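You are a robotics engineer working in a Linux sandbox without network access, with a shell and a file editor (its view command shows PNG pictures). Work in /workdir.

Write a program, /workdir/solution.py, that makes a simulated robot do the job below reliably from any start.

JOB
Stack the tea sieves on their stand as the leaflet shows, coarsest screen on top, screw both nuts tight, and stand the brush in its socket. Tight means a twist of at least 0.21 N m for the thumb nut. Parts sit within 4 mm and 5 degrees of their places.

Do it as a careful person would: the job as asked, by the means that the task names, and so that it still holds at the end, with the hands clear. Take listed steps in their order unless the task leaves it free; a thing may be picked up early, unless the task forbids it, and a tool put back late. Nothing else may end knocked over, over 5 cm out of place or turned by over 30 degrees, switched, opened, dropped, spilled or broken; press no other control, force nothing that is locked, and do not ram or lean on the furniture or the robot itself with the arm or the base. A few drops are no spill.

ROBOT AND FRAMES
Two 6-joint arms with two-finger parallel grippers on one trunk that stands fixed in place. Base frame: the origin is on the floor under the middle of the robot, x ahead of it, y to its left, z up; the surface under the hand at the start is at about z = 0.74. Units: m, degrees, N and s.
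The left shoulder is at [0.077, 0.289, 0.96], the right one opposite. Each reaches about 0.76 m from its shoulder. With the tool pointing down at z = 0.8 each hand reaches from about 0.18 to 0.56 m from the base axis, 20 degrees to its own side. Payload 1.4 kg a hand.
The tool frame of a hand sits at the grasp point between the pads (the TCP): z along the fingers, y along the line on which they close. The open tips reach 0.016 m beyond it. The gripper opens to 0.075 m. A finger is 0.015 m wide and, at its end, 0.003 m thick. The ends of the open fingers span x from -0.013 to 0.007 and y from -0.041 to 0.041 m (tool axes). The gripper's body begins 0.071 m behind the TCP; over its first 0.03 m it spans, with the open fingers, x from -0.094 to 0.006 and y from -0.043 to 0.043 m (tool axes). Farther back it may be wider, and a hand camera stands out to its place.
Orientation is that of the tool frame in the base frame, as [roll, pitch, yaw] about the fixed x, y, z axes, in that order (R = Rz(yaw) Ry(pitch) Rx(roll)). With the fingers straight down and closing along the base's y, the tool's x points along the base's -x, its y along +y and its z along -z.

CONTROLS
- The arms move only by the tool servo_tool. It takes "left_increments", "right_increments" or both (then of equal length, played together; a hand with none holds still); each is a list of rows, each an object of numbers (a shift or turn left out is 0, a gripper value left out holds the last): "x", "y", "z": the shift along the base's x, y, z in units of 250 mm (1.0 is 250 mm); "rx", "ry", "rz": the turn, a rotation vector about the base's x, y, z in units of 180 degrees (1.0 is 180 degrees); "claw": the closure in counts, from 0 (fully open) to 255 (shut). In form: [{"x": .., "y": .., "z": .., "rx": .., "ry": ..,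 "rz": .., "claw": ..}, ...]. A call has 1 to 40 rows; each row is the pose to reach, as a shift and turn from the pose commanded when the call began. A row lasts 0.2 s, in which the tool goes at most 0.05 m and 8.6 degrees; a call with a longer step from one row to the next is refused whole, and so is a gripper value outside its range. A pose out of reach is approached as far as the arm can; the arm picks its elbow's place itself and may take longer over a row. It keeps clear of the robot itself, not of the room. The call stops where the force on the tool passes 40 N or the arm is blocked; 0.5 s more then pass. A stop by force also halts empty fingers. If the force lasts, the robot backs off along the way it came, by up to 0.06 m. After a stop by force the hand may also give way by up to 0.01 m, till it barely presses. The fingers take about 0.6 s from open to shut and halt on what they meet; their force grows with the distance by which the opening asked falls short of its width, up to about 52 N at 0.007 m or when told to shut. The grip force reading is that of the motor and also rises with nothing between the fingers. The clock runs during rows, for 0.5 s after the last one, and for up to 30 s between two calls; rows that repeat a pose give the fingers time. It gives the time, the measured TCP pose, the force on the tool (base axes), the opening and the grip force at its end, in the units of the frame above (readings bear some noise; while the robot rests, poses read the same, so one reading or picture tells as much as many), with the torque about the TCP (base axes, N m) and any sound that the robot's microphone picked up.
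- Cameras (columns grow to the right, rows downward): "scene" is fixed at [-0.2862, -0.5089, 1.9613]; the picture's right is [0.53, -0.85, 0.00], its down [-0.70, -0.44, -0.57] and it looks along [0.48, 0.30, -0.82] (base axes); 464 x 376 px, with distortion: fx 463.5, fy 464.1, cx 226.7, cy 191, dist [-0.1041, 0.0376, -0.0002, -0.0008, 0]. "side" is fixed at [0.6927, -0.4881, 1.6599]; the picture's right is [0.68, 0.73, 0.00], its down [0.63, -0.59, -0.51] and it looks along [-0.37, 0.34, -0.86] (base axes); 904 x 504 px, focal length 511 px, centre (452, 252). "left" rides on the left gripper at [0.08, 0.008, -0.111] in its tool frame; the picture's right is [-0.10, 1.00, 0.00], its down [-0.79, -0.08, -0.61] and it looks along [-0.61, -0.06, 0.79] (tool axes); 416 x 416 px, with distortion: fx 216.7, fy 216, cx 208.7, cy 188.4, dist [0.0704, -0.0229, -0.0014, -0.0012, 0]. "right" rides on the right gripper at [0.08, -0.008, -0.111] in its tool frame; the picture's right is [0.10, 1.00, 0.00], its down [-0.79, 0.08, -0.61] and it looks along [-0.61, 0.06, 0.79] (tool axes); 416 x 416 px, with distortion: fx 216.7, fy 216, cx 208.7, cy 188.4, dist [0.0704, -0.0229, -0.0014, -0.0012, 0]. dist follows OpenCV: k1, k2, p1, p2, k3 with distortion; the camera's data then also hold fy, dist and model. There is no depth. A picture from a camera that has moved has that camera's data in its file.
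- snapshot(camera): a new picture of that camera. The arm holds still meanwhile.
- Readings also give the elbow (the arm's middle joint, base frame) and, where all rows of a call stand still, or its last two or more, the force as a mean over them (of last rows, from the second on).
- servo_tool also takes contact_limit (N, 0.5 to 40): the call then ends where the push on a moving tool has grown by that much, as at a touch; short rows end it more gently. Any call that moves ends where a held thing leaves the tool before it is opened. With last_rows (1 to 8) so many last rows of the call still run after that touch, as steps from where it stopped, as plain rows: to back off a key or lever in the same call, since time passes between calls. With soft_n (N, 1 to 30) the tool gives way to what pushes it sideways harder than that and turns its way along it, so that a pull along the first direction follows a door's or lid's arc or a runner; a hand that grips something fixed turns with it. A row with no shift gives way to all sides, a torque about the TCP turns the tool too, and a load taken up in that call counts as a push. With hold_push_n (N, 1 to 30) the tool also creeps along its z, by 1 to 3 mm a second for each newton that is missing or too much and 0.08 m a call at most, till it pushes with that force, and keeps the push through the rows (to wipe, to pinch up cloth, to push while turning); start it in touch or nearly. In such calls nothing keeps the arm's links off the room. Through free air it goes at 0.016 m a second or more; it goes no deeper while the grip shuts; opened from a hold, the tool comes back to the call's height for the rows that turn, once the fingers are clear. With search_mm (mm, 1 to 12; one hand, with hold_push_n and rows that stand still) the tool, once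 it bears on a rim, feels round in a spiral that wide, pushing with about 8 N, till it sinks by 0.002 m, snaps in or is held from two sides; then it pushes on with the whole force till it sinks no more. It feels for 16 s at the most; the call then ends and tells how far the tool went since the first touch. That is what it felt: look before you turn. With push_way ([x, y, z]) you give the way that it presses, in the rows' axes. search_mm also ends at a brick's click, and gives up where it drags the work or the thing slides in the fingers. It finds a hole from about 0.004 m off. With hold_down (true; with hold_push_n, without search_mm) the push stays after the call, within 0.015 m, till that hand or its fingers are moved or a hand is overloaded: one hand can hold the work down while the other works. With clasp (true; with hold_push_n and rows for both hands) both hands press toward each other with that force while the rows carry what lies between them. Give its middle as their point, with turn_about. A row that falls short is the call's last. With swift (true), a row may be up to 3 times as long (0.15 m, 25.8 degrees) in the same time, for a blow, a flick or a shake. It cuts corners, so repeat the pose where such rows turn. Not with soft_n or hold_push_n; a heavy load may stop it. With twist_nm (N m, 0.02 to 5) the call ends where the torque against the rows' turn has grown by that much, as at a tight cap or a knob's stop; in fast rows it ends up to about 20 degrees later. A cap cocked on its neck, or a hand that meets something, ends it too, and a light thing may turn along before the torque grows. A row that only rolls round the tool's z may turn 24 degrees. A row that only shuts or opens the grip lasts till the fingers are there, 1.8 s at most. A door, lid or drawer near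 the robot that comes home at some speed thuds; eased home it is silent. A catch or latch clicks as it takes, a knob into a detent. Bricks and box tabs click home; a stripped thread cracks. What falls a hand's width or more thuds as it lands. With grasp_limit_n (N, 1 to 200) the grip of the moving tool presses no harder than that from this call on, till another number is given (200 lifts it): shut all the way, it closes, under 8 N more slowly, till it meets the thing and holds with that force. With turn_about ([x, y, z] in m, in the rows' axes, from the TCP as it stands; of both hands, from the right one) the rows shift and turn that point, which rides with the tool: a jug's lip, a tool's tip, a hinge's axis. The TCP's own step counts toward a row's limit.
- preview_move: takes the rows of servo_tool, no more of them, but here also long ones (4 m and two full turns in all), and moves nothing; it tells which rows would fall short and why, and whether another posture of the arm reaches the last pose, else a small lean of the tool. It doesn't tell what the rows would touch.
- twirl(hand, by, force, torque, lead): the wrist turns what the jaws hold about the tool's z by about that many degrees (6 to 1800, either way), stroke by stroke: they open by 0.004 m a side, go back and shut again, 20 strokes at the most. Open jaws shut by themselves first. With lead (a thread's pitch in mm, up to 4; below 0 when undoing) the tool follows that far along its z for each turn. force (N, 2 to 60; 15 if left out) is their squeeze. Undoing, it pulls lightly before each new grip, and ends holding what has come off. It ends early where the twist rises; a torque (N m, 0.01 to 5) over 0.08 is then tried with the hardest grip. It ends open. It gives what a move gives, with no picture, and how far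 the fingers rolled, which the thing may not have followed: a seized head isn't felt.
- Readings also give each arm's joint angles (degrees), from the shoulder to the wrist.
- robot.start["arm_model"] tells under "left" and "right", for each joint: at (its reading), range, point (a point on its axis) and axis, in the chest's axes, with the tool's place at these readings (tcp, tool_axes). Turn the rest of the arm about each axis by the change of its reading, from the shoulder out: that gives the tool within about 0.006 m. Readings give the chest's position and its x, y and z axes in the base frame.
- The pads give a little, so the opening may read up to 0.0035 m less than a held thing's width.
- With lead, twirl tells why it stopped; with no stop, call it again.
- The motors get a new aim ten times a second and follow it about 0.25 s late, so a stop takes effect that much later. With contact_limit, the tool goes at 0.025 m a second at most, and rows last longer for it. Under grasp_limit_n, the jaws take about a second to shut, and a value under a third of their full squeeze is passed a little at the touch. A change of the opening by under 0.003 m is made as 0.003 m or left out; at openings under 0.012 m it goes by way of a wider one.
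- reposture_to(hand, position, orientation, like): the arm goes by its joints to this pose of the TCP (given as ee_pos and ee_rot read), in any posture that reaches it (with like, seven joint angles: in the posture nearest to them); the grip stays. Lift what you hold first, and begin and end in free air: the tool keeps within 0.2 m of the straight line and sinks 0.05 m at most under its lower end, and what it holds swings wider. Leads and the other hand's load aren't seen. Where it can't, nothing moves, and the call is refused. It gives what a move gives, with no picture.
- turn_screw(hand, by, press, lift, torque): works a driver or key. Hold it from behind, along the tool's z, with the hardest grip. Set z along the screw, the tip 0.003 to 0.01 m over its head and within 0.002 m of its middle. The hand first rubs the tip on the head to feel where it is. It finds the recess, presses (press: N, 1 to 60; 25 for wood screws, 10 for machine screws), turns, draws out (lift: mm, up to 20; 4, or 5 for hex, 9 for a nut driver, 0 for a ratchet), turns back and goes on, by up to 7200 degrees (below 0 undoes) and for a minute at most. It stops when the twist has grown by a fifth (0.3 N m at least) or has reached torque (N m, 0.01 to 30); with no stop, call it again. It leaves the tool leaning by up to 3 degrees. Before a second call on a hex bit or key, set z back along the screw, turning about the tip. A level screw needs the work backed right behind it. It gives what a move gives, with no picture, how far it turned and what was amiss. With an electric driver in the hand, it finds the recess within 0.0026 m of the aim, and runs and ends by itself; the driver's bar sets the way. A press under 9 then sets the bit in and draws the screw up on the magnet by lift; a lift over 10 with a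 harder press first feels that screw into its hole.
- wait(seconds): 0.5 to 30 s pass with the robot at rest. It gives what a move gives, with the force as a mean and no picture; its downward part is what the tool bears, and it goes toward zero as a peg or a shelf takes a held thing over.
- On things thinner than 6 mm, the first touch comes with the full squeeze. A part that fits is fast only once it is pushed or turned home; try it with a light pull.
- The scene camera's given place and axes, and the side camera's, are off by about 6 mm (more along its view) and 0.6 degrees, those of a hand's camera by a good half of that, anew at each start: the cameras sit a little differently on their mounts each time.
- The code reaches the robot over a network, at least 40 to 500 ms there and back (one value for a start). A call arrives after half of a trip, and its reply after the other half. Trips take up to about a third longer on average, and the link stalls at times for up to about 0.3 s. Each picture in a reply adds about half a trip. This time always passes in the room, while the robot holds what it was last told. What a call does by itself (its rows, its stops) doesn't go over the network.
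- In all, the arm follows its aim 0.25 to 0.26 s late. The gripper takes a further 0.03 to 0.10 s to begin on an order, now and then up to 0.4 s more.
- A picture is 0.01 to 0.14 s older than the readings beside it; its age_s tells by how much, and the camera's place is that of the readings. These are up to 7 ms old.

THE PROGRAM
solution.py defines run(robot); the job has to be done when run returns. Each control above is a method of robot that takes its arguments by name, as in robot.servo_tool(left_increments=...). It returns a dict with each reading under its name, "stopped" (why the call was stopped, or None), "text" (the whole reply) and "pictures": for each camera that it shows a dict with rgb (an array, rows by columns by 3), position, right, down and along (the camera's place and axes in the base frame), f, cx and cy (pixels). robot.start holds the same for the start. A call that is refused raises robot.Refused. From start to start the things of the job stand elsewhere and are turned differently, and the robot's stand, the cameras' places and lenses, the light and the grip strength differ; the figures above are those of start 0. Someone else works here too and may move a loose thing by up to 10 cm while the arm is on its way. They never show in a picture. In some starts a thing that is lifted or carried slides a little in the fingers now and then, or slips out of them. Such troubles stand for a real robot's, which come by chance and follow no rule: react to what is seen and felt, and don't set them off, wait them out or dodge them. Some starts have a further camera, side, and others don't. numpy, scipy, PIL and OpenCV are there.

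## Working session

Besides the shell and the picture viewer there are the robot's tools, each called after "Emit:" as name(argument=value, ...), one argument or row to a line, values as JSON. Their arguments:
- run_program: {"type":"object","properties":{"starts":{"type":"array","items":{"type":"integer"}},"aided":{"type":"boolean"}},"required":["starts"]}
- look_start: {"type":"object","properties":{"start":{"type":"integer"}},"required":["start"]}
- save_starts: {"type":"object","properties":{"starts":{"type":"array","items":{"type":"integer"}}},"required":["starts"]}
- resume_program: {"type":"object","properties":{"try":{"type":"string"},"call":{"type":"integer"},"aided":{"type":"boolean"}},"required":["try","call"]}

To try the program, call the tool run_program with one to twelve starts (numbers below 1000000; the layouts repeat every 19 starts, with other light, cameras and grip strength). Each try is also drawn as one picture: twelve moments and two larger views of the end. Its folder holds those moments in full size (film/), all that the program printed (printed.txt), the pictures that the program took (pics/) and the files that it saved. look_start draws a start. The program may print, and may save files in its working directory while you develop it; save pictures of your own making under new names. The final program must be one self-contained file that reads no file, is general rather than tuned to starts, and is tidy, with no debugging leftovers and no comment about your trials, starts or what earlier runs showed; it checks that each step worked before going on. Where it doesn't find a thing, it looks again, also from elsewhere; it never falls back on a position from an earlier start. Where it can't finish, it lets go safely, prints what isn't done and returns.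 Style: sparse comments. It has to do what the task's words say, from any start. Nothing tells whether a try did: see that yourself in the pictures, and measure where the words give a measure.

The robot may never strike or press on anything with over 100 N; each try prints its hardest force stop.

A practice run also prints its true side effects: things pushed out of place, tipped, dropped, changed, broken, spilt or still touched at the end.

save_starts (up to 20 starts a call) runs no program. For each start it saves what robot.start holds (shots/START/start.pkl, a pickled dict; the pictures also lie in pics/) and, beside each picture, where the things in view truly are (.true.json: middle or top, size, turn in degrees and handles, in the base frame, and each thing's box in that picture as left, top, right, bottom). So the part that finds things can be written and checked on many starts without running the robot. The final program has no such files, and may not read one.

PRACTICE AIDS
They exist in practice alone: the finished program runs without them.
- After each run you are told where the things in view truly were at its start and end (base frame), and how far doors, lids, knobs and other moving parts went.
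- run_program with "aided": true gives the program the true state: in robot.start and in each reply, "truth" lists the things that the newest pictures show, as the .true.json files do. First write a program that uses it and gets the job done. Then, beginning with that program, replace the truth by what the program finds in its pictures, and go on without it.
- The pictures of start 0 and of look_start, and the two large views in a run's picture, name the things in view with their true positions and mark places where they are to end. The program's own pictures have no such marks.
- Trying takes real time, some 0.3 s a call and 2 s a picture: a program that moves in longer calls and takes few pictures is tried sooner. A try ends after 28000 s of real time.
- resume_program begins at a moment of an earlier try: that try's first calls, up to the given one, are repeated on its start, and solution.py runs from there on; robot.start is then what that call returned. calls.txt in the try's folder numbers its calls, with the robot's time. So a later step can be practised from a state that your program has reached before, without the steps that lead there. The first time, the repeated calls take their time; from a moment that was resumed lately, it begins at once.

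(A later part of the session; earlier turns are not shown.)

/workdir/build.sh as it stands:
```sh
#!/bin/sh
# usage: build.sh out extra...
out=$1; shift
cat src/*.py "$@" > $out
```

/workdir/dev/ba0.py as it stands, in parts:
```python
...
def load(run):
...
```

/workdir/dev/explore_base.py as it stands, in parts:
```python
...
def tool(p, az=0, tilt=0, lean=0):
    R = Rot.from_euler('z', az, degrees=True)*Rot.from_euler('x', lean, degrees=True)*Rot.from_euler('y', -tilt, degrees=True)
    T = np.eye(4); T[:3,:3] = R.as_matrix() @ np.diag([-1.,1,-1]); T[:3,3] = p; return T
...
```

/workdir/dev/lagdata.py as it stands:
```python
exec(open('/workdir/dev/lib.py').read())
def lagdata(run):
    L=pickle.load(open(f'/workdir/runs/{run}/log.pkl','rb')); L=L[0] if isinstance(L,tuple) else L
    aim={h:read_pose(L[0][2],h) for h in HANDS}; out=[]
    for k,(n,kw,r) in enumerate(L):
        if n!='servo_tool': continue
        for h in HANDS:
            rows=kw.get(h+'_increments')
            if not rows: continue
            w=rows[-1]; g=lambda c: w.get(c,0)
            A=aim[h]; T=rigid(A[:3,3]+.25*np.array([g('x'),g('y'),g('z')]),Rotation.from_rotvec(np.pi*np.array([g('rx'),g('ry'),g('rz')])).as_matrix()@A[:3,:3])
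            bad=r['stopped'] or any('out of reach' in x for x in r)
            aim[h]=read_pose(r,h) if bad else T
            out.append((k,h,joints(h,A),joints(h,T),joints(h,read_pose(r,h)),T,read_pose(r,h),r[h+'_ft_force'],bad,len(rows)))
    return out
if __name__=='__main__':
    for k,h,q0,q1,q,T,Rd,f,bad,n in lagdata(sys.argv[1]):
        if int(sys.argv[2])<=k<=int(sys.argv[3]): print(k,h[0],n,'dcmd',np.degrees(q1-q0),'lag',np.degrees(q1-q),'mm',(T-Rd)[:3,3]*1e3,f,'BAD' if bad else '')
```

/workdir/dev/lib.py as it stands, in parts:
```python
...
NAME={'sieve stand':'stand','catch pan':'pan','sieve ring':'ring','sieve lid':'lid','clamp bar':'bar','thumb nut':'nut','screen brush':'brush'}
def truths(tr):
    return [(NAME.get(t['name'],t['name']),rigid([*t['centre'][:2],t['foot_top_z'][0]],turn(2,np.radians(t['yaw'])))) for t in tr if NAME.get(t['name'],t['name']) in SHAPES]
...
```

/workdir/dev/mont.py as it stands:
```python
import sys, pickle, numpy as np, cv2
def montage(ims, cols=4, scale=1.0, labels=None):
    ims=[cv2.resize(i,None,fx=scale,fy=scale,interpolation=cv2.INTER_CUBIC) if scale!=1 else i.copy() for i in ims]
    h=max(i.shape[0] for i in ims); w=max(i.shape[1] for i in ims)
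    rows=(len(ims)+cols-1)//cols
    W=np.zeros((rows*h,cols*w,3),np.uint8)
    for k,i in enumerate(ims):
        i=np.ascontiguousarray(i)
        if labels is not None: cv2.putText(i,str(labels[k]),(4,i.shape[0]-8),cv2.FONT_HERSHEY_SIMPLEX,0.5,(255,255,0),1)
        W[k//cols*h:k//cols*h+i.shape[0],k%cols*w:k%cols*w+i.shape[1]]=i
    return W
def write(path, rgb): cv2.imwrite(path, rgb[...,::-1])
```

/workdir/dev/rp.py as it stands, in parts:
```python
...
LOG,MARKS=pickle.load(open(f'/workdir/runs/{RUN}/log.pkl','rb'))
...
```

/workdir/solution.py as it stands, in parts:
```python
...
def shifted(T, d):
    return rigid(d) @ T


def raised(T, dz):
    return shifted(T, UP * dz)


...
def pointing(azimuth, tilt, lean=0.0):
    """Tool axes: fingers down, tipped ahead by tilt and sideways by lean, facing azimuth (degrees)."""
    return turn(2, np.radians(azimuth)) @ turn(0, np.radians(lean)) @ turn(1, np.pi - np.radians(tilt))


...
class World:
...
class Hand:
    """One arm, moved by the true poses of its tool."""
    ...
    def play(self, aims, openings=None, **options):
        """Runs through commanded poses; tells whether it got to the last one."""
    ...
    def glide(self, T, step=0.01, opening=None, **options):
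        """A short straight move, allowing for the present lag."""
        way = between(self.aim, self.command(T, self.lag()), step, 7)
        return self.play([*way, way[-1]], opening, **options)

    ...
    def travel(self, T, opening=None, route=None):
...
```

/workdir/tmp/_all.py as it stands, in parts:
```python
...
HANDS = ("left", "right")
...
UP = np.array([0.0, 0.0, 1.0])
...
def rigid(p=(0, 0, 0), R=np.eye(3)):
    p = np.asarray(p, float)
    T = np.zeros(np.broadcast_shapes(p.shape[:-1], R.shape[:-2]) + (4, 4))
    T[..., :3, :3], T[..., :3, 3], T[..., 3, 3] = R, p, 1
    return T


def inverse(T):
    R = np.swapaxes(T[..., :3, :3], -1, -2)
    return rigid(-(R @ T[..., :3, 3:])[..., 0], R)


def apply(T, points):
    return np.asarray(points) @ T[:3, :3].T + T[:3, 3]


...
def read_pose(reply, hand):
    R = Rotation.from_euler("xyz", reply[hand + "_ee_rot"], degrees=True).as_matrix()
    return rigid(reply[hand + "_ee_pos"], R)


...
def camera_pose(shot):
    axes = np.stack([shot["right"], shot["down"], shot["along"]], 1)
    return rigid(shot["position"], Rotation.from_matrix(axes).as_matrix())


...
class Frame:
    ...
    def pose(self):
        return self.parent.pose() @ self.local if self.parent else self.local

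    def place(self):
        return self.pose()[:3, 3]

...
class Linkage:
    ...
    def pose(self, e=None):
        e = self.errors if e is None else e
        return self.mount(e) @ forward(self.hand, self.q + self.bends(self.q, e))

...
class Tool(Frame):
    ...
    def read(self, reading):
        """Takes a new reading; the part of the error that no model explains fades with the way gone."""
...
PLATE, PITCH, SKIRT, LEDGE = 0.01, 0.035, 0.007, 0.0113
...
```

```bash
cd /workdir; head -22 runs/009_start0/printed.txt; export OMP_NUM_THREADS=1; V=1 N=6 python3 dev/rp.py 009_start0 182 203 1.35 2>&1 | tail -14 | cut -c1-260
```

```text
mark 12
pan ('left', [-6.0, -49.0, 27.0], 30, 'az', 0)
  @21 held 0.0046 0.77  tilt 1.1 [0.6, -0.2, -3.2]
  @22 over [-0.8 -2.8 31.7] tilt 0.5 az -83
  @30 wiggled ([0.466, 0.01, 0.768], 10.0, 3) [-1.1, 0.3, 1.5]
  @30 in True [0.2 2.1 1.3] tilt 0.3 0.82 0.73 ([0.466, 0.01, 0.768], 10.0, 3) [-1.1, 0.3, 1.5]
  @33 left [-0.2 -0.5 -0. ] tilt 0.0 0.86 0.86 ([0.463, 0.012, 0.765], 10.0, 0)
mark 33
ring ('left', [-6.0, -49.0, 39.0], 30, 'az', -40)
  @42 held 0.0045 0.78  tilt 0.7 [-4.4, 1.4, 0.1]
  @43 over [ 0.6 -4.1 32.5] tilt 0.1 az -83
  @54 wiggled ([0.465, 0.01, 0.793], 49.0, 1) [-2.1, 1.2, -1.1]
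  @54 in True [ 0.2  1.1 -0.9] tilt 0.4 0.73 0.92 ([0.465, 0.01, 0.793], 49.0, 1) [-2.1, 1.2, -1.1]
  @57 left [ 1.2  1.1 -1. ] tilt 0.2 0.91 0.78 ([0.465, 0.01, 0.793], 49.0, 0)
mark 57
fine screen ('right', [-5.0, 0.0, 25.0], 22, 'az', -15)
  @66 held 0.0118 0.96  tilt 0.4 [-0.3, -0.3, -2.3]
  @67 over [ 0.2 -2.9 58.2] tilt 0.6 az 7
  @77 in True [-0.6  0.4 -1. ] tilt 0.4 0.84 0.88 ([0.467, 0.01, 0.795], 111.0, 0) [1.4, 1.6, 2.2]
  @80 left [ 0.2  1.7 -1.5] tilt 0.5 0.78 0.86 ([0.467, 0.01, 0.795], 111.0, 0)
mark 80
ring ('left', [-6.0, -49.0, 39.0], 30, 'az', 23)
bar ('right', [-7.0, 0.0, 16.0], 30, 'az', 87)
 @ 183 stand:0.70/0.31/2/141 pan:0.99/0.62/0/25 ring:0.92/0.47/1/25 ring:1.00/0.47/1/17 lid:0.59/0.21/1/16! bar:0.86/0.40/20/157 nut:1.00/0.51/1/40 brush:0.68/0.30/1/27
 @ 186 stand:0.69/0.27/1/120 pan:1.00/0.63/1/24 ring:0.89/0.50/0/23 bar:0.87/0.37/1/192 nut:0.95/0.49/0/42 brush:0.77/0.32/2/35
 @ 190 stand:0.74/0.33/7/141 pan:0.98/0.63/1/25 ring:0.91/0.54/0/23 ring:0.98/0.42/0/20 ring:1.00/0.46/0/19 lid:0.74/0.29/7/13 bar:0.89/0.52/0/149 nut:1.00/0.51/6/41 nut:0.95/0.46/0/20 brush:0.74/0.29/0/20
  @190 held 0.037 0.89 [ 1.2 -0.   0.5] tilt 0.4 [4.1, 2.3, -2.6]
  @191 over [-0.1 -2.8 47.2] tilt 0.2 az 87
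 @ 192 lid:1.00/0.47/3/32 bar:0.88/0.49/0/149
 @ 195 lid:0.96/0.54/5/60 bar:0.87/0.47/0/149
  @199 wiggled ([0.473, 0.017, 0.915], -93.0, 3) [-3.9, -1.9, 2.9]
  @200 wiggled ([0.475, 0.019, 0.916], -92.0, 3) [-3.7, -2.5, 2.1]
  @200 in False [-9.6  8.  19.9] tilt 4.3 0.87 - ([0.475, 0.019, 0.916], -92.0, 3) [-3.7, -2.5, 2.1]
 @ 203 lid:0.86/0.49/13/71 bar:0.36/0.21/12/146!
  @203 left [-5.6  3.7 10.3] tilt 2.5 0.36! - ([0.489, 0.018, 0.905], -92.0, 90)
mark 203
```

View /workdir/tmp/a.png

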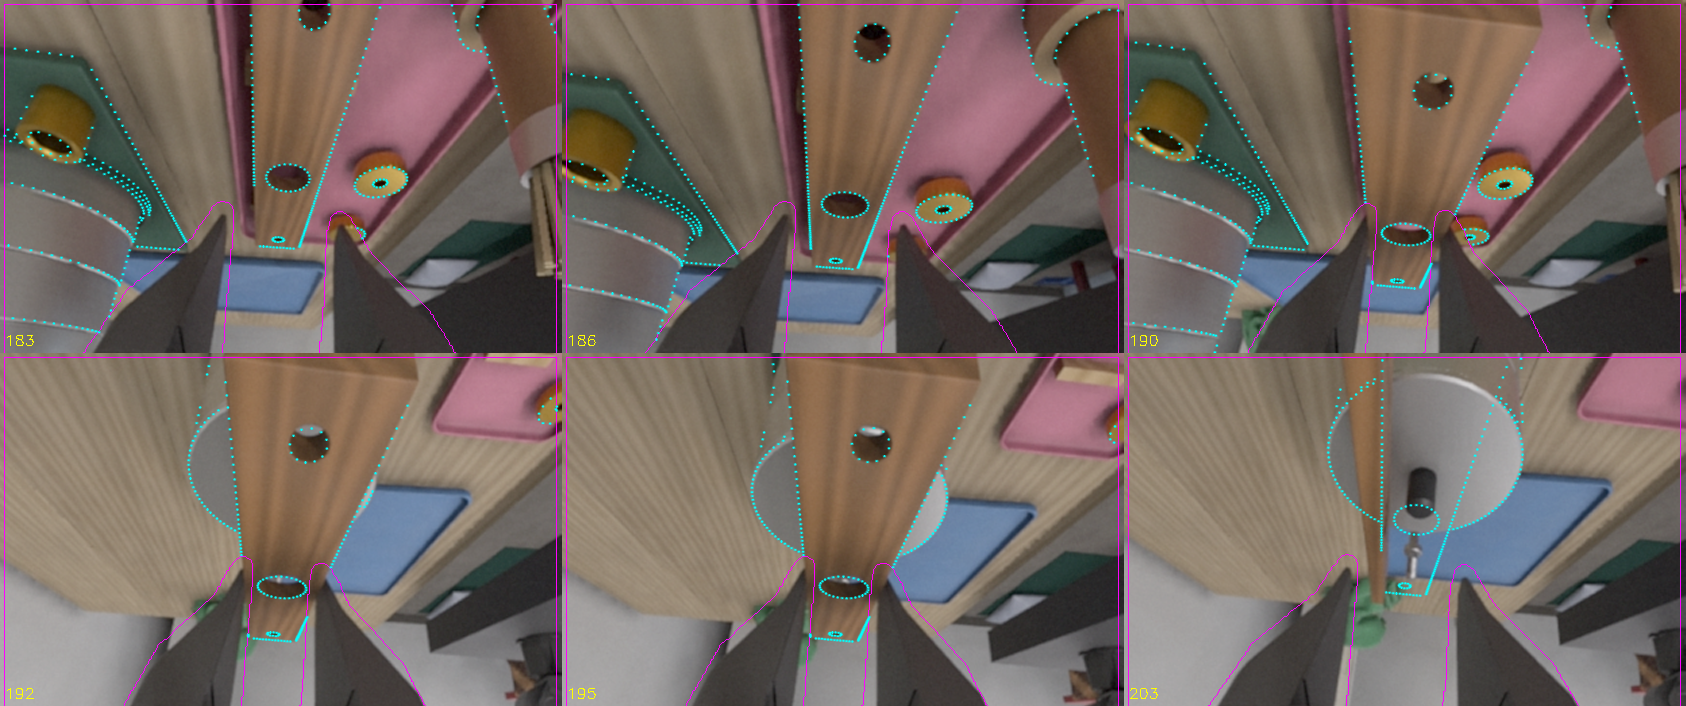

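```bash
cd /workdir
cat > dev/h_err.py <<'E'
def HOOK(w,pic,k):
    tr=truths(LOG[k][2].get('truth') or []); st=[T for n,T in tr if n=='stand']
    if st: globals()['ST']=st[0]
    if not w.stand.ever or 'ST' not in globals(): return
    E=rigid(ST[:3,3])@rigid(-w.stand.place()); out=[]
    for t in w.things[1:]:
        if not t.seen or not (t.parent is not None): continue
        c=[T for n,T in tr if n==t.name]
        if not c: continue
        loc=apply(inverse(w.stand.pose()),apply(t.pose(),UP*t.shape.height/2))
        tt=[x for x in LOG[k][2]['truth'] if NAME.get(x['name'],x['name'])==t.name]
        d=min((loc-apply(inverse(ST),x['centre']) for x in tt),key=np.linalg.norm)
        if np.hypot(*loc[:2])<.13: out.append(f"{t.name.split()[0]}{'*' if isinstance(t.parent,Tool) else ''}({d[0]*1e3:.1f},{d[1]*1e3:.1f},{d[2]*1e3:.1f})")
    m=w.stand.match
    if out: print('@',k,pic.tool.hand[0],'st',m and '%.2f/%d/s%.0f'%(m.quality,m.count,m.surprise),' '.join(out),file=sys.stderr)
E
export OMP_NUM_THREADS=1; (HOOK=dev/h_err.py Q=1 NOPIC=1 python3 dev/rp.py 009_start0 2>tmp/o1 & HOOK=dev/h_err.py Q=1 NOPIC=1 python3 dev/rp.py 009_start12 2>tmp/o2; wait); grep '\*' tmp/o1 | cut -c1-230; grep '^@' tmp/o2
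python3 - <<'E'
import pickle
L,M=pickle.load(open('/workdir/runs/009_start12/log.pkl','rb'))
print({t['name']:t['size'] for t in L[0][2]['truth']})
for k in range(50,87):
    r=L[k][2]
    print(k,L[k][0][:4],[(t['centre'],t['yaw'],t['tilt']) for t in r['truth'] if t['name'] in('sieve stand','clamp bar' if k<66 else '')],r.get('left_ft_force'),r['stopped']) if (k<63 or k>73) and L[k][0]!='snapshot' and k<79 else 0
E
```

```text
@ 23 l st 0.82/181/s5 pan*(0.6,0.6,-0.2)
@ 25 l st 0.73/212/s1 pan*(0.5,0.5,-0.9)
@ 44 l st 0.84/107/s3 pan(0.6,0.5,0.1) ring*(0.1,0.0,-0.4)
@ 47 l st 0.92/165/s0 pan(0.6,0.4,0.1) ring*(0.7,-0.3,-0.1)
@ 68 r st 0.90/317/s3 pan(-0.1,-1.2,0.1) ring(0.1,-0.2,0.3) fine*(0.7,-1.2,0.0)
@ 71 r st 0.88/362/s2 pan(0.0,-1.1,0.1) ring(0.1,-0.3,0.4) fine*(0.8,-0.2,-1.2)
@ 91 l st 0.93/94/s2 pan(0.1,-1.0,0.1) ring(0.1,-0.2,0.4) ring*(0.1,-0.3,0.3)
@ 94 l st 0.90/113/s2 pan(0.1,-0.9,0.1) ring(0.1,-0.2,0.4) ring*(0.3,-0.0,0.5)
@ 111 r st 0.86/182/s1 ring(0.1,-0.1,0.5) ring(0.2,0.3,0.2) medium*(1.0,-1.2,0.2)
@ 113 r st 0.89/203/s1 pan(0.1,-0.9,0.1) ring(0.1,-0.1,0.5) ring(0.1,0.2,0.3) medium*(0.3,-1.3,-0.5)
@ 129 l st 0.91/104/s5 pan(0.2,-0.7,0.0) ring(0.1,0.0,0.3) ring(1.1,0.2,0.5) ring*(0.8,-0.0,0.2)
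@ 132 l st 0.88/126/s2 pan(0.2,-0.7,0.0) ring(0.1,0.1,0.3) ring(1.1,0.1,0.5) ring*(0.7,0.1,-0.2)
@ 152 r st 0.88/75/s1 ring(0.1,0.1,0.3) ring(0.9,0.4,0.3) coarse*(1.0,-0.6,-1.0)
@ 154 r st 0.89/89/s0 ring(0.1,0.1,0.3) ring(0.8,0.4,0.4) coarse*(0.6,-0.5,-0.6)
@ 171 r st 0.92/57/s1 ring(0.7,0.3,0.5) lid*(0.9,0.2,0.5)
@ 173 r st 0.94/81/s0 ring(0.1,0.1,0.3) ring(0.7,0.3,0.5) lid*(0.8,-0.4,0.8)
@ 192 r st None lid(-0.5,0.7,-1.0) bar*(-0.1,0.1,-0.4)
@ 195 r st None lid(-0.5,0.7,-0.9) bar*(0.1,0.2,-0.1)
@ 30 l st 0.76/210/s9 brush*(1.6,1.8,-0.2)
@ 32 l st 0.78/234/s3 brush*(1.1,2.6,-0.4)
@ 39 l st 0.75/209/s4 brush(2.4,3.0,2.0)
@ 49 l st 0.79/218/s1 brush(0.5,0.8,1.9)
@ 51 l st None bar*(0.5,-0.5,0.5)
@ 54 l st None bar*(-0.7,-0.1,1.7)
@ 75 l st 0.83/121/s4 brush(0.5,0.8,1.9)
{'sieve stand': [0.2, 0.13, 0.17], 'catch pan': [0.102, 0.102, 0.03], 'sieve ring': [0.102, 0.102, 0.042], 'fine screen': [0.091, 0.091, 0.024], 'medium screen': [0.091, 0.091, 0.024], 'coarse screen': [0.091, 0.091, 0.024], 'sieve lid': [0.102, 0.102, 0.034], 'clamp bar': [0.192, 0.038, 0.01], 'screen brush': [0.02, 0.02, 0.101], 'thumb nut': [0.03, 0.03, 0.016], 'ring tray': [0.275, 0.275, 0.013], 'clamp tray': [0.225, 0.115, 0.024], 'screen tray': [0.265, 0.265, 0.013]}
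50 serv [([0.458, 0.045, 0.825], -92.0, 0), ([0.46, 0.045, 0.939], -92.0, 0)] [-3.5, 0.3, -1.0] None
52 serv [([0.458, 0.045, 0.825], -92.0, 0), ([0.457, 0.046, 0.924], -92.0, 1)] [2.5, -2.8, 0.7] None
53 serv [([0.458, 0.045, 0.825], -92.0, 0), ([0.459, 0.045, 0.923], -92.0, 1)] [-2.9, 0.6, -1.6] None
55 serv [([0.458, 0.045, 0.825], -92.0, 0), ([0.459, 0.046, 0.917], -92.0, 1)] [5.9, -2.7, 0.7] None
56 serv [([0.458, 0.045, 0.825], -92.0, 0), ([0.46, 0.046, 0.917], -92.0, 0)] [8.6, -3.7, 2.3] None
57 serv [([0.458, 0.045, 0.825], -92.0, 0), ([0.46, 0.046, 0.917], -92.0, 0)] [-0.5, -0.5, -0.4] None
58 serv [([0.458, 0.045, 0.825], -92.0, 0), ([0.462, 0.045, 0.92], -92.0, 0)] [-2.8, 0.7, -1.3] None
59 serv [([0.458, 0.045, 0.825], -92.0, 0), ([0.461, 0.046, 0.917], -92.0, 0)] [6.6, -3.0, 1.4] None
60 serv [([0.458, 0.045, 0.825], -92.0, 0), ([0.46, 0.046, 0.915], -92.0, 2)] [-8.0, 3.6, 6.4] None
61 serv [([0.458, 0.045, 0.825], -92.0, 0), ([0.461, 0.046, 0.915], -92.0, 1)] [-0.3, 1.0, 8.9] None
62 serv [([0.458, 0.045, 0.825], -92.0, 0), ([0.462, 0.044, 0.915], -92.0, 1)] [-3.2, 2.2, 6.9] None
74 serv [([0.458, 0.045, 0.825], -92.0, 0)] [1.3, -1.8, -2.7] None
76 serv [([0.458, 0.045, 0.825], -92.0, 0)] [-12.4, 2.3, -2.4] None
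78 serv [([0.458, 0.045, 0.825], -92.0, 0)] [-3.4, 0.4, 3.2] None
```

```bash
cd /workdir; cat > tmp/x.py <<'E'
import sys
__name__='x'
exec(open('/workdir/dev/lagdata.py').read())
for run,a,b in (('009_start12',50,62),('009_start0',191,200)):
    prev=None
    for k,h,q0,q1,q,T,Rd,f,bad,n in lagdata(run):
        if a<=k<=b:
            print(k,h[0],n,'dcmd',np.degrees(q1-q0),'dq',np.degrees(q-prev) if prev is not None else np.degrees(q).round(),'lag',np.degrees(q1-q),'p',(Rd[:3,3]*1e3).round(1),f)
            prev=q
E
python3 tmp/x.py | sed 's/  */ /g'
```

```text
50 l 15 dcmd [ 14.34 19.07 -64.62 51.03 3.77 16.4 ] dq [-29. 39. 58. 69. 22. 58.] lag [ 0.17 0.32 -1.03 0.74 0.3 0.2 ] p [459.8 43.7 956.7] [-3.5, 0.3, -1.0]
52 l 3 dcmd [ 0.08 -0.59 3.85 -2.99 0.36 0.16] dq [-0.03 0.13 2.91 -2.12 0.17 -0.04] lag [ 0.28 -0.41 -0.09 -0.13 0.49 0.4 ] p [457.6 44.1 942.5] [2.5, -2.8, 0.7]
53 l 2 dcmd [ 0.18 -0.48 0.87 -1.1 0.14 0.37] dq [ 0.26 -0.16 0.56 -0.76 0.51 0.63] lag [ 0.2 -0.73 0.22 -0.47 0.13 0.14] p [459.4 44.1 941.7] [-2.9, 0.6, -1.6]
55 l 2 dcmd [-0.24 -0.97 2.92 -2.61 -0.3 -0.53] dq [-0.1 -0.97 2.89 -2.55 -0.11 -0.16] lag [ 0.07 -0.72 0.25 -0.54 -0.06 -0.24] p [458.6 43.9 936.4] [5.9, -2.7, 0.7]
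56 l 2 dcmd [-0. 0.22 -0.16 -0.07 -0.23 -0.18] dq [-0.22 0. -0.01 -0.16 -0.22 -0.34] lag [ 0.28 -0.5 0.09 -0.45 -0.07 -0.07] p [458.3 42.6 936.4] [8.6, -3.7, 2.3]
57 l 2 dcmd [ 0.21 0.22 -0.15 0.08 -0.01 0.17] dq [ 0.32 -0. 0.12 -0.11 0. 0.02] lag [ 0.17 -0.28 -0.18 -0.27 -0.08 0.08] p [459.7 44.8 935.9] [-0.5, -0.5, -0.4]
58 l 2 dcmd [-0.11 0.21 -0.25 0.17 -0.02 0.16] dq [-0.04 0.17 -0.76 0.32 -0.14 0.14] lag [ 0.1 -0.24 0.33 -0.42 0.04 0.1 ] p [461.3 44.1 938.1] [-2.8, 0.7, -1.3]
59 l 2 dcmd [-0.07 0.03 0.52 -0.17 0.12 0.03] dq [-0.18 -0.02 0.47 -0.26 0.11 0.09] lag [ 0.21 -0.18 0.38 -0.33 0.05 0.03] p [459.7 43. 936.1] [6.6, -3.0, 1.4]
60 l 9 dcmd [ 0.06 0.23 6.82 -6.87 -0. -0.1 ] dq [ 0.25 -2.61 5.76 -5.13 0.1 -0.04] lag [ 0.02 2.66 1.44 -2.07 -0.05 -0.04] p [459.5 45.1 931. ] [-8.0, 3.6, 6.4]
61 l 25 dcmd [0. 0. 0. 0. 0. 0.] dq [ 0.15 0.27 -0.32 0.02 1.04 -0.02] lag [-0.13 2.39 1.75 -2.09 -1.09 -0.02] p [459.5 43. 931. ] [-0.3, 1.0, 8.9]
62 l 25 dcmd [0. 0. 0. 0. 0. 0.] dq [-0.01 -0.39 0.72 -0.98 0.11 -0.2 ] lag [-0.12 2.78 1.03 -1.11 -1.2 0.18] p [460.2 42.1 931.2] [-3.2, 2.2, 6.9]
191 r 15 dcmd [ -7.37 27.3 -79.22 54.58 -2.45 -7.65] dq [ 32. 46. 48. 69. -26. -53.] lag [-0. 0.48 -1.04 0.23 -0.23 -0.31] p [465.5 5.6 955.2] [-5.1, -2.2, -2.0]
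193 r 3 dcmd [-0.13 -0.88 4.68 -3.79 -0.06 -0.51] dq [ 0.03 -0.07 3.76 -3.15 0.01 -0.38] lag [-0.16 -0.33 -0.12 -0.41 -0.3 -0.44] p [465.6 5.8 938.9] [1.4, 1.0, 0.4]
194 r 2 dcmd [-0.12 -0.25 0.55 -0.87 -0.03 -0.09] dq [-0.2 -0.27 0.8 -1.2 -0.18 -0.39] lag [-0.08 -0.31 -0.37 -0.08 -0.15 -0.14] p [468.5 5.9 938.2] [4.0, 2.1, 0.0]
196 r 2 dcmd [ 0.06 -0.71 2.08 -1.28 0.09 0.42] dq [ 0.09 -0.46 1.64 -0.96 0.11 0.24] lag [-0.11 -0.55 0.08 -0.41 -0.17 0.04] p [466.4 5.3 934.3] [2.3, 1.9, 0.1]
197 r 2 dcmd [ 0. 0.37 -0.63 0.18 -0.05 0.11] dq [ 0.02 0.03 -0.29 0.05 0.02 0.03] lag [-0.13 -0.21 -0.26 -0.28 -0.23 0.13] p [467. 5.9 935.5] [-1.2, -0.1, -1.8]
198 r 9 dcmd [ 0.02 0.07 6.71 -6.67 -0.05 0.12] dq [-0.13 -1.8 5.22 -5.25 -0.41 0.46] lag [ 0.02 1.66 1.23 -1.71 0.12 -0.21] p [468.7 7.2 928.2] [0.8, 0.3, 6.3]
199 r 25 dcmd [0. 0. 0. 0. 0. 0.] dq [-0.04 -0.16 0.8 -2.49 -0.54 0.27] lag [ 0.05 1.81 0.43 0.78 0.66 -0.48] p [473.7 11.9 928.2] [-3.9, -1.9, 2.9]
200 r 25 dcmd [0. 0. 0. 0. 0. 0.] dq [ 0.06 0.09 0.03 -0.74 -0.24 -0.13] lag [-0.01 1.73 0.4 1.52 0.9 -0.35] p [475.4 14.4 928.3] [-3.7, -2.5, 2.1]
```

```bash
cd /workdir; cat > tmp/x.py <<'E'
exec(open('/workdir/dev/lib.py').read())
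for run in ('009_start12','009_start0'):
    L,M=pickle.load(open(f'runs/{run}/log.pkl','rb')); D=[]
    mount={h:inverse(read_pose(L[0][2],h))@camera_pose(L[0][2]['pictures'][h]) for h in HANDS}
    for k in range(2,len(L)):
        if L[k][0]=='snapshot' and L[k-1][0]=='servo_tool':
            h=L[k][1]['camera']; T=camera_pose(L[k][2]['pictures'][h])@inverse(mount[h])
            D.append((T-read_pose(L[k-1][2],h))[:3,3]*1e3)
    D=np.array(D); print(run,len(D),D.std(0),np.abs(D).max(0))
E
python3 tmp/x.py; cat dev/e5.py; head -40 runs/005_start0/printed.txt
```

```text
009_start12 26 [0.81 0.34 0.45] [1.82 0.86 1.34]
009_start0 60 [0.43 0.58 0.23] [1.28 1.98 0.74]
def rows_to(aim, poses):
    return [dict(zip(('x','y','z','rx','ry','rz'), map(float, np.r_[(T[:3,3]-aim[:3,3])/0.25, rotvec(T@inverse(aim))/np.pi]))) for T in poses]
def run(robot):
    import time
    x=X(robot); rng=np.random.default_rng(1); out=[]
    def go(P):
        kw={h+'_increments':rows_to(x.cmd[h],P[h]) for h in HANDS}
        for h in HANDS: x.cmd[h]=P[h][-1]
        return x.call('servo_tool',**kw)
    def err(G): return {h:np.r_[(read_pose(x.last,h)-G[h])[:3,3]*1e3,np.degrees(rotvec(read_pose(x.last,h)@inverse(G[h])))] for h in HANDS}
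    t0=time.time()
    try:
      for mode in ('g1','g.6','dith','dith2','wait'):
        for k in range(5):
            G={h:rigid((.42+rng.uniform(-.04,.04),SIDE[h]*(.2+rng.uniform(-.04,.04)),.96),pointing(-SIDE[h]*rng.uniform(10,30),rng.uniform(22,30))) for h in HANDS}
            x.move({h:raised(G[h],.02) for h in HANDS}); x.move(G,step=.005); E=[err(G)]
            for it in range(5):
                if mode=='wait': x.call('wait',seconds=1.0); E.append(err(G)); continue
                gain=.6 if mode=='g.6' else 1.
                if mode.startswith('dith') and it==0: gain=0
                P={}
                for h in HANDS:
                    q=joints(h,x.cmd[h])+gain*(joints(h,G[h])-joints(h,read_pose(x.last,h)))
                    if mode=='dith': P[h]=[forward(h,q+np.radians(a)*np.array([.6,1,-1,.7,.7,.7])) for a in (1.2,-1.05,.9,-.75,.6,-.45,.3,-.15,0)]
                    elif mode=='dith2': P[h]=[forward(h,q+np.radians(a)*np.array([.6,1,-1,.7,.7,.7])) for a in np.repeat((.8,-.7,.6,-.5,.4,-.3,.2,-.1,0),2)]
                    else: P[h]=[forward(h,q)]*2
                go(P); E.append(err(G))
            out.append((mode,E))
        A=np.array([[[np.hypot(*e[h][:2]),abs(e[h][2]),np.linalg.norm(e[h][3:])] for e in E] for m,E in out if m==mode for h in HANDS])
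        print(mode,'lat',np.sqrt((A[...,0]**2).mean(0)).round(2),'z',np.sqrt((A[...,1]**2).mean(0)).round(2),'rot',A[...,2].mean(0).round(2),round(time.time()-t0))
    finally: save()
g1 lat [0.85 0.79 0.6  0.77 0.54 0.73] z [1.81 1.02 1.06 0.84 1.02 0.87] rot [0.37 0.23 0.28 0.31 0.22 0.22] 42
g.6 lat [1.01 0.71 0.5  0.52 0.8  0.53] z [2.22 0.84 1.15 1.15 1.4  0.91] rot [0.31 0.24 0.22 0.22 0.23 0.23] 79
dith lat [1.01 0.79 0.66 0.61 0.62 0.72] z [1.55 0.68 0.54 0.31 0.58 0.91] rot [0.31 0.18 0.19 0.16 0.16 0.17] 145
dith2 lat [1.32 1.32 0.99 0.68 0.87 0.76] z [2.25 0.48 0.65 0.49 0.78 0.61] rot [0.42 0.22 0.22 0.22 0.27 0.22] 246
wait lat [1.37 1.09 1.11 1.09 1.11 1.12] z [2.21 2.14 2.09 2.05 1.98 1.95] rot [0.32 0.3  0.3  0.3  0.29 0.29] 297
```

```bash
cd /workdir; cat > dev/p2.py <<'E'
def main(R):
    np.set_printoptions(precision=1, suppress=True, linewidth=200)
    w=World(R.start); hand=Hand(R,w,'left'); G=rigid((.46,.045,.95),pointing(-90,22))
    hand.travel(None,route=[raised(G,.02),G])
    def rd(): return (hand.tool.reading-G)[:3,3]*1e3
    def wait(s=.5):
        hand.reply=R.wait(seconds=s); hand.tool.read(read_pose(hand.reply,'left'))
    print('first',rd()); 
    for k in range(3): wait(); print(' wait',rd(),hand.reply['left_ft_force'])
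    for n in (1,1,2,2,6,6,12):
        hand.play([hand.aim]*n); a=rd(); f=hand.reply['left_ft_force']; wait(); print('zero rows',n,a,f,'then',rd(),hand.reply['left_ft_force'])
    rng=np.random.default_rng(0)
    for trial in range(5):
        G=shifted(G,np.r_[rng.uniform(-.003,.003,2),-.006]); out=[]
        for it in range(4):
            hand.glide(G); a=rd(); wait(); out.append('%s>%s'%(a,rd()))
        print(' '.join(out))
E
./build.sh solution.py dev/devrun.py dev/p2.py
```

```text
(no output)
```

Emit:
run_program(
  starts=[12],
  aided=true,
)

```text
start 12: the program ran to its end; ended at 76 s after 58 calls; force stops 0; side effects: none; picture: runs/010_start12/film.png
truly, at the start (base frame, m): sieve stand middle [0.458, 0.045, 0.825], turned -92.0 degrees; catch pan middle [0.456, 0.385, 0.759], turned 88.0 degrees; sieve ring middle [0.324, 0.391, 0.765], turned 88.0 degrees; fine screen middle [0.318, -0.322, 0.756], turned 90.0 degrees; sieve ring middle [0.319, 0.259, 0.765], turned 88.0 degrees; medium screen middle [0.444, -0.197, 0.756], turned 110.0 degrees; sieve ring middle [0.451, 0.254, 0.765], turned 88.0 degrees; coarse screen middle [0.318, -0.196, 0.756], turned 130.0 degrees; sieve lid middle [0.442, -0.321, 0.761], turned 90.0 degrees; clamp bar middle [0.31, 0.04, 0.761], turned -90.0 degrees; screen brush middle [0.254, -0.045, 0.794], turned 90.0 degrees; thumb nut middle [0.255, 0.115, 0.752], turned 90.0 degrees; thumb nut middle [0.255, 0.045, 0.752], turned 90.0 degrees; ring tray middle [0.387, 0.322, 0.746], turned -92.0 degrees; clamp tray middle [0.285, 0.04, 0.752], turned -90.0 degrees; screen tray middle [0.381, -0.259, 0.746], turned -90.0 degrees
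truly, at the end (base frame, m): sieve stand middle [0.458, 0.045, 0.825], turned -92.0 degrees; catch pan middle [0.456, 0.385, 0.759], turned 88.0 degrees; sieve ring middle [0.324, 0.391, 0.765], turned 88.0 degrees; fine screen middle [0.318, -0.322, 0.756], turned 90.0 degrees; sieve ring middle [0.319, 0.259, 0.765], turned 88.0 degrees; medium screen middle [0.444, -0.197, 0.756], turned 110.0 degrees; sieve ring middle [0.451, 0.254, 0.765], turned 88.0 degrees; coarse screen middle [0.318, -0.196, 0.756], turned 130.0 degrees; sieve lid middle [0.442, -0.321, 0.761], turned 90.0 degrees; clamp bar middle [0.31, 0.04, 0.761], turned -90.0 degrees; screen brush middle [0.254, -0.045, 0.794], turned 90.0 degrees; thumb nut middle [0.255, 0.115, 0.752], turned 90.0 degrees; thumb nut middle [0.255, 0.045, 0.752], turned 90.0 degrees; clamp tray middle [0.285, 0.04, 0.752], turned -90.0 degrees; screen tray middle [0.381, -0.259, 0.746], turned -90.0 degrees; ring tray middle [0.387, 0.322, 0.746], turned -92.0 degrees
first [-0.3  2.5 -5.5]
 wait [-0.3  2.5 -5.7] [3.6, -1.7, 0.8]
 wait [-0.4  2.5 -5.7] [3.2, -1.5, 1.3]
 wait [-0.4  2.5 -5.7] [3.9, -2.5, 2.3]
zero rows 1 [-0.4  2.5 -5.7] [3.7, -1.5, 0.0] then [-0.5  2.5 -5.7] [3.2, -2.0, 1.0]
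zero rows 1 [-0.5  2.4 -5.7] [4.4, -0.8, 0.9] then [-0.5  2.4 -5.7] [2.4, -1.0, 1.0]
zero rows 2 [-0.5  2.4 -5.6] [3.9, -1.3, 0.2] then [-0.6  2.4 -5.6] [3.3, -1.5, 0.9]
zero rows 2 [-0.6  2.4 -5.6] [2.6, -0.8, 0.7] then [-0.6  2.4 -5.6] [3.9, -1.9, 1.0]
zero rows 6 [-0.6  2.3 -5.6] [3.0, -1.1, 1.6] then [-0.7  2.3 -5.6] [3.4, 0.1, 0.8]
zero rows 6 [-0.7  2.3 -5.6] [1.6, -1.3, 0.1] then [-0.7  2.3 -5.6] [1.7, -2.5, 0.9]
zero rows 12 [-0.8  2.2 -5.5] [2.7, -0.8, 1.0] then [-0.8  2.2 -5.5] [2.6, -0.6, 0.4]
[2.4 0.4 1.4]>[ 1.5 -0.9  0.6] [-0.1  0.1 -3.4]>[-0.4 -0.3 -3.2] [ 0.6 -0.8  2.9]>[ 0.6 -0.8  2.9] [ 0.2  0.6 -2.2]>[-0.4 -0.2 -2.3]
[ 0.4  0.8 -6.8]>[ 0.3  0.8 -6.9] [ 0.  -0.6 -1.7]>[ 0.  -0.7 -1.6] [-0.3 -0.8 -1.3]>[-0.2 -0.7 -1.2] [ 0.  -0.2 -1.4]>[-0.1 -0.3 -1.4]
[-1.4 -1.1  0. ]>[-1.3 -1.1  0. ] [-0.  -0.5 -0.2]>[-0.  -0.5 -0.1] [ 1.4  0.  -0.5]>[ 0.8 -0.2 -2.4] [ 0.6 -0.6 -2.3]>[ 0.6 -0.6 -2.3]
[-0.7 -0.6 -2.7]>[-0.7 -0.6 -2.7] [-0.5 -0.3 -2.7]>[-0.4 -0.2 -2.7] [ 0.8 -0.8 -1.7]>[ 0.8 -0.8 -1.7] [ 0.1 -0.3 -2.3]>[ 0.1 -0.3 -2.3]
[-0.9 -0.3 -2.2]>[-1.  -0.4 -2. ] [ 1.3  0.6 -1.9]>[ 1.2  0.5 -2. ] [-0.1  1.1 -1.2]>[-0.1  1.1 -1.1] [ 0.8 -0.4  2.1]>[ 0.8 -0.4  2.1]
calls 58 real 88
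```

```bash
cd /workdir; cat > tmp/x.py <<'E'
__name__='x'
exec(open('/workdir/dev/lagdata.py').read())
import matplotlib; matplotlib.use('Agg'); import matplotlib.pyplot as plt
fig,ax=plt.subplots(2,6,figsize=(18,6))
for run,c in (('010_start12','r'),('005_start0','b')):
    D=lagdata(run); prev={}; X=[];Y=[];Z=[]
    for k,h,q0,q1,q,T,Rd,f,bad,n in D:
        if h in prev and n<=3 and np.abs(q1-q0).max()>1e-6 and h=='left':
            X.append(np.degrees(q1-prev[h])); Y.append(np.degrees(q1-q)); Z.append(np.degrees(q1-q0))
        prev[h]=q
    X,Y,Z=map(np.array,(X,Y,Z))
    for j in range(6):
        ax[0,j].plot(X[:,j],Y[:,j],c+'.'); ax[0,j].set_xlim(-1.5,1.5); ax[0,j].grid(True); ax[0,j].plot([-.5,.5],[-.5,.5],'k',lw=.5); ax[0,j].set_title('lag vs cmd-qprev')
        ax[1,j].plot(Z[:,j],Y[:,j],c+'.'); ax[1,j].set_xlim(-1,1); ax[1,j].grid(True); ax[1,j].set_title('lag vs dcmd')
plt.tight_layout(); plt.savefig('tmp/a.png',dpi=90)
E
python3 tmp/x.py
```

```text
Traceback (most recent call last):
  File "/workdir/tmp/x.py", line 3, in <module>
    import matplotlib; matplotlib.use('Agg'); import matplotlib.pyplot as plt
    ^^^^^^^^^^^^^^^^^
ModuleNotFoundError: No module named 'matplotlib'
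```

View /workdir/tmp/a.png

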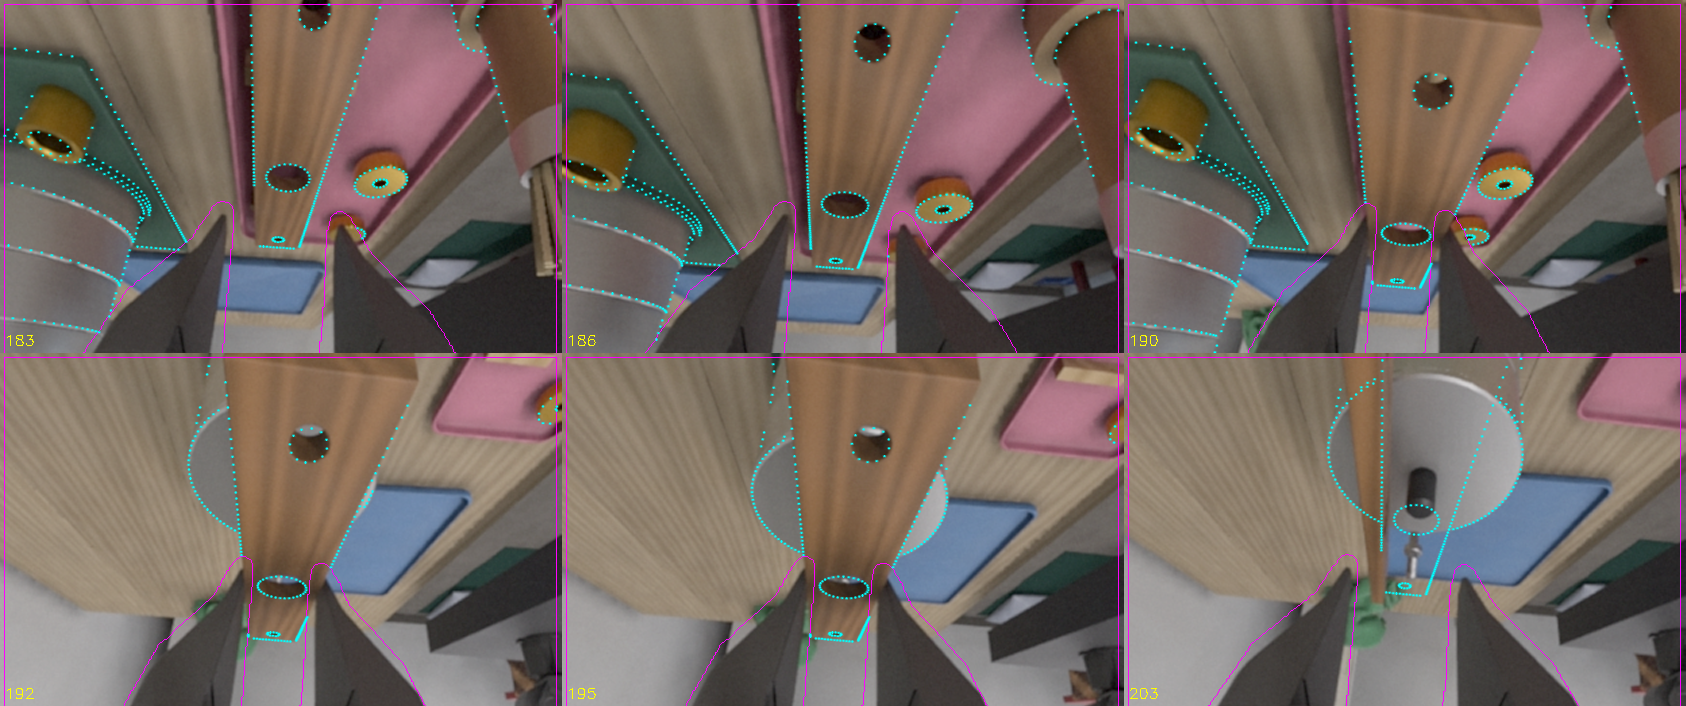

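```bash
cd /workdir; cat > tmp/x.py <<'E'
__name__='x'
exec(open('/workdir/dev/lagdata.py').read())
im=np.full((400,1500,3),255,np.uint8)
for r in range(2):
    for j in range(6):
        cx,cy=125+250*j,100+200*r; cv2.line(im,(cx-120,cy),(cx+120,cy),(180,)*3); cv2.line(im,(cx,cy-95),(cx,cy+95),(180,)*3); cv2.line(im,(cx-50,cy+50),(cx+50,cy-50),(200,)*3)
for run,c in (('010_start12',(0,0,255)),('005_start0',(255,0,0))):
    D=lagdata(run); prev={}
    for k,h,q0,q1,q,T,Rd,f,bad,n in D:
        if h in prev and n<=3 and np.abs(q1-q0).max()>1e-6 and h=='left':
            X,Y,Z=np.degrees(q1-prev[h]),np.degrees(q1-q),np.degrees(q1-q0)
            for j in range(6):
                for r,x in enumerate((X,Z)): cv2.circle(im,(int(125+250*j+100*np.clip(x[j],-1.2,1.2)),int(100+200*r-100*Y[j])),2,c,-1)
        prev[h]=q
cv2.imwrite('tmp/a.png',im)
E
python3 tmp/x.py
```

```text
Traceback (most recent call last):
  File "/workdir/tmp/x.py", line 8, in <module>
    D=lagdata(run); prev={}
  File "<string>", line 5, in lagdata
ValueError: too many values to unpack (expected 3)
```

View /workdir/tmp/a.png

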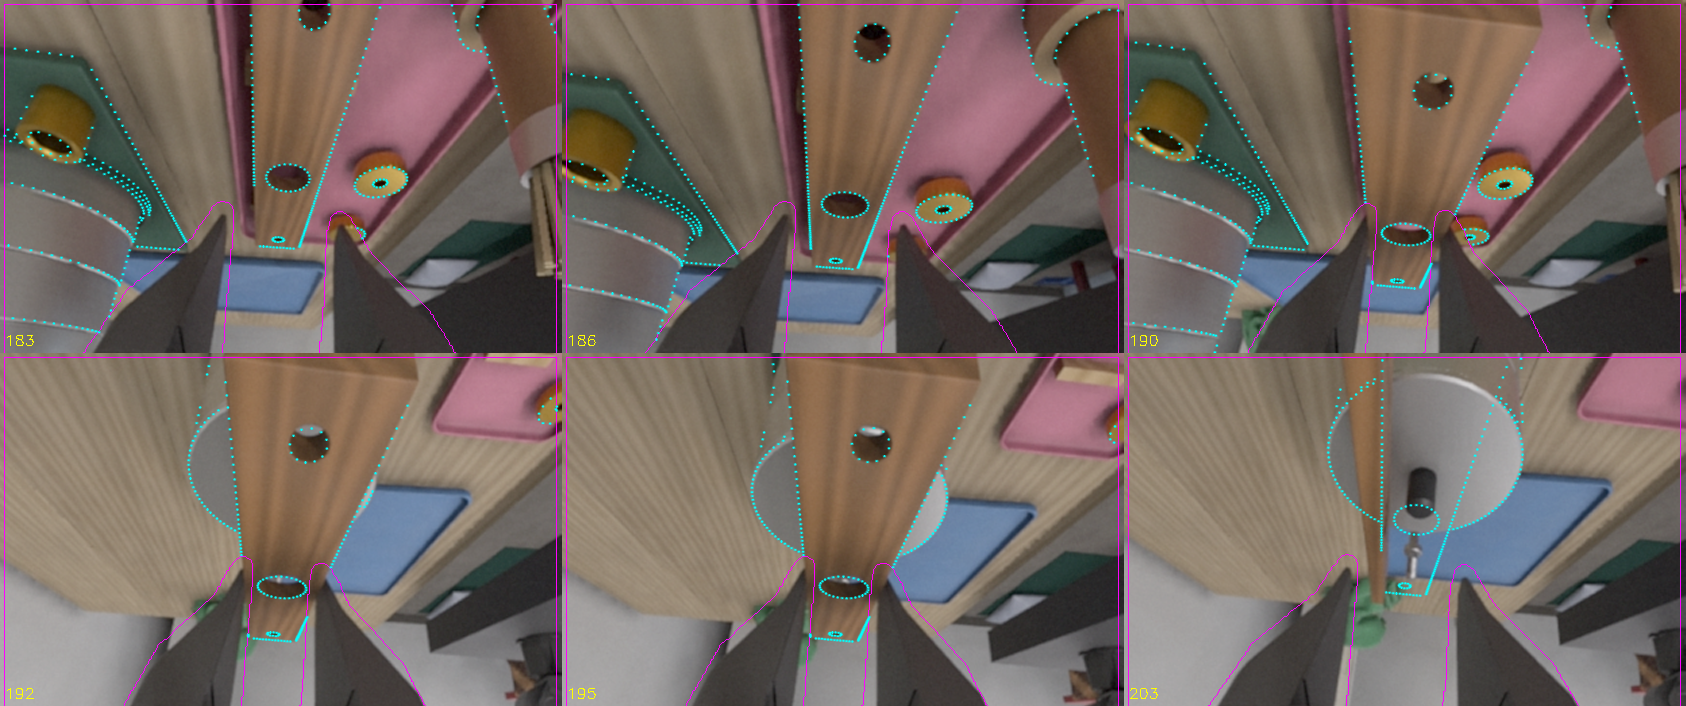

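```bash
cd /workdir; cat > tmp/x.py <<'E'
__name__='x'
exec(open('/workdir/dev/lagdata.py').read())
for run in ('010_start12','009_start12','009_start0'):
    D=lagdata(run); prev={}; R=[]
    for k,h,q0,q1,q,T,Rd,f,bad,n in D:
        if h in prev and n<=3 and np.abs(q1-q0).max()>1e-6 and abs(f[2])<4: R.append([np.degrees(q0-prev[h]),np.degrees(q1-q0),np.degrees(q1-q)])
        prev[h]=q
    R=np.array(R); print(run,len(R))
    for j in range(6):
        lp,dc,l=R[:,0,j],R[:,1,j],R[:,2,j]; A=np.c_[np.ones(len(l)),lp,np.tanh(dc/.3)]
        c=np.linalg.lstsq(A,l,rcond=None)[0]; print('  j',j+1,'const,prev,dir',c,'res %.2f'%(l-A@c).std(),'std %.2f'%l.std(),'keep %.2f'%(l-lp).std())
D=lagdata('010_start12'); prev=None
for k,h,q0,q1,q,T,Rd,f,bad,n in D[8:16]: print(k,'dcmd',np.degrees(q1-q0),'lag',np.degrees(q1-q))
E
python3 tmp/x.py
```

```text
010_start12 20
  j 1 const,prev,dir [0.01 0.58 0.2 ] res 0.08 std 0.19 keep 0.12
  j 2 const,prev,dir [-0.08  0.59  0.34] res 0.16 std 0.40 keep 0.28
  j 3 const,prev,dir [ 0.11  0.72 -0.06] res 0.33 std 0.47 keep 0.36
  j 4 const,prev,dir [-0.05  0.74  0.07] res 0.22 std 0.32 keep 0.24
  j 5 const,prev,dir [0.02 0.29 0.22] res 0.10 std 0.16 keep 0.15
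  j 6 const,prev,dir [0.01 0.44 0.25] res 0.12 std 0.24 keep 0.19
009_start12 22
  j 1 const,prev,dir [-0.    0.8   0.09] res 0.11 std 0.22 keep 0.12
  j 2 const,prev,dir [-0.16  1.13  0.46] res 0.37 std 1.56 keep 0.54
  j 3 const,prev,dir [-0.54  0.86  0.88] res 1.68 std 2.91 keep 1.84
  j 4 const,prev,dir [0.44 1.12 0.91] res 1.47 std 2.91 keep 1.64
  j 5 const,prev,dir [-0.07  0.69  0.2 ] res 0.33 std 0.60 keep 0.46
  j 6 const,prev,dir [-0.03  0.93  0.11] res 0.15 std 0.63 keep 0.17
009_start0 58
  j 1 const,prev,dir [0.   0.62 0.05] res 0.07 std 0.11 keep 0.09
  j 2 const,prev,dir [-0.19  0.35  0.26] res 0.24 std 0.33 keep 0.40
  j 3 const,prev,dir [-0.12  0.51  0.09] res 0.42 std 0.47 keep 0.47
  j 4 const,prev,dir [-0.23  0.3   0.28] res 0.42 std 0.52 keep 0.55
  j 5 const,prev,dir [0.02 0.69 0.24] res 0.14 std 0.27 keep 0.20
  j 6 const,prev,dir [0.03 0.65 0.2 ] res 0.10 std 0.20 keep 0.18
19 dcmd [-0.23  0.06  0.5  -1.24  0.19  0.11] lag [-0.33 -0.01 -0.1  -0.01  0.17  0.09]
21 dcmd [-0.   -0.04  0.57 -0.15 -0.   -0.17] lag [-0.17  0.12 -0.87  0.54  0.12  0.  ]
23 dcmd [ 0.04  0.39 -1.01  0.76 -0.03 -0.03] lag [-0.04  0.41 -0.28  0.19  0.19 -0.01]
25 dcmd [ 0.02  0.24  0.61 -0.37 -0.07 -0.03] lag [-0.17  0.22 -0.05 -0.09  0.06 -0.04]
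27 dcmd [-0.48 -0.95  2.92 -2.5  -0.19 -0.55] lag [-0.25 -0.59  0.22 -0.36 -0.18 -0.31]
29 dcmd [-0.17 -0.68  0.05 -0.08 -0.19 -0.23] lag [-0.24 -0.64  0.29 -0.39 -0.3  -0.32]
31 dcmd [ 0.01 -0.1   0.2  -0.11 -0.12 -0.01] lag [-0.14 -0.38 -0.04 -0.1  -0.28 -0.36]
33 dcmd [ 0.08  0.26 -0.33  0.28  0.01 -0.07] lag [-0.04 -0.23 -0.19  0.08  0.07 -0.05]
```

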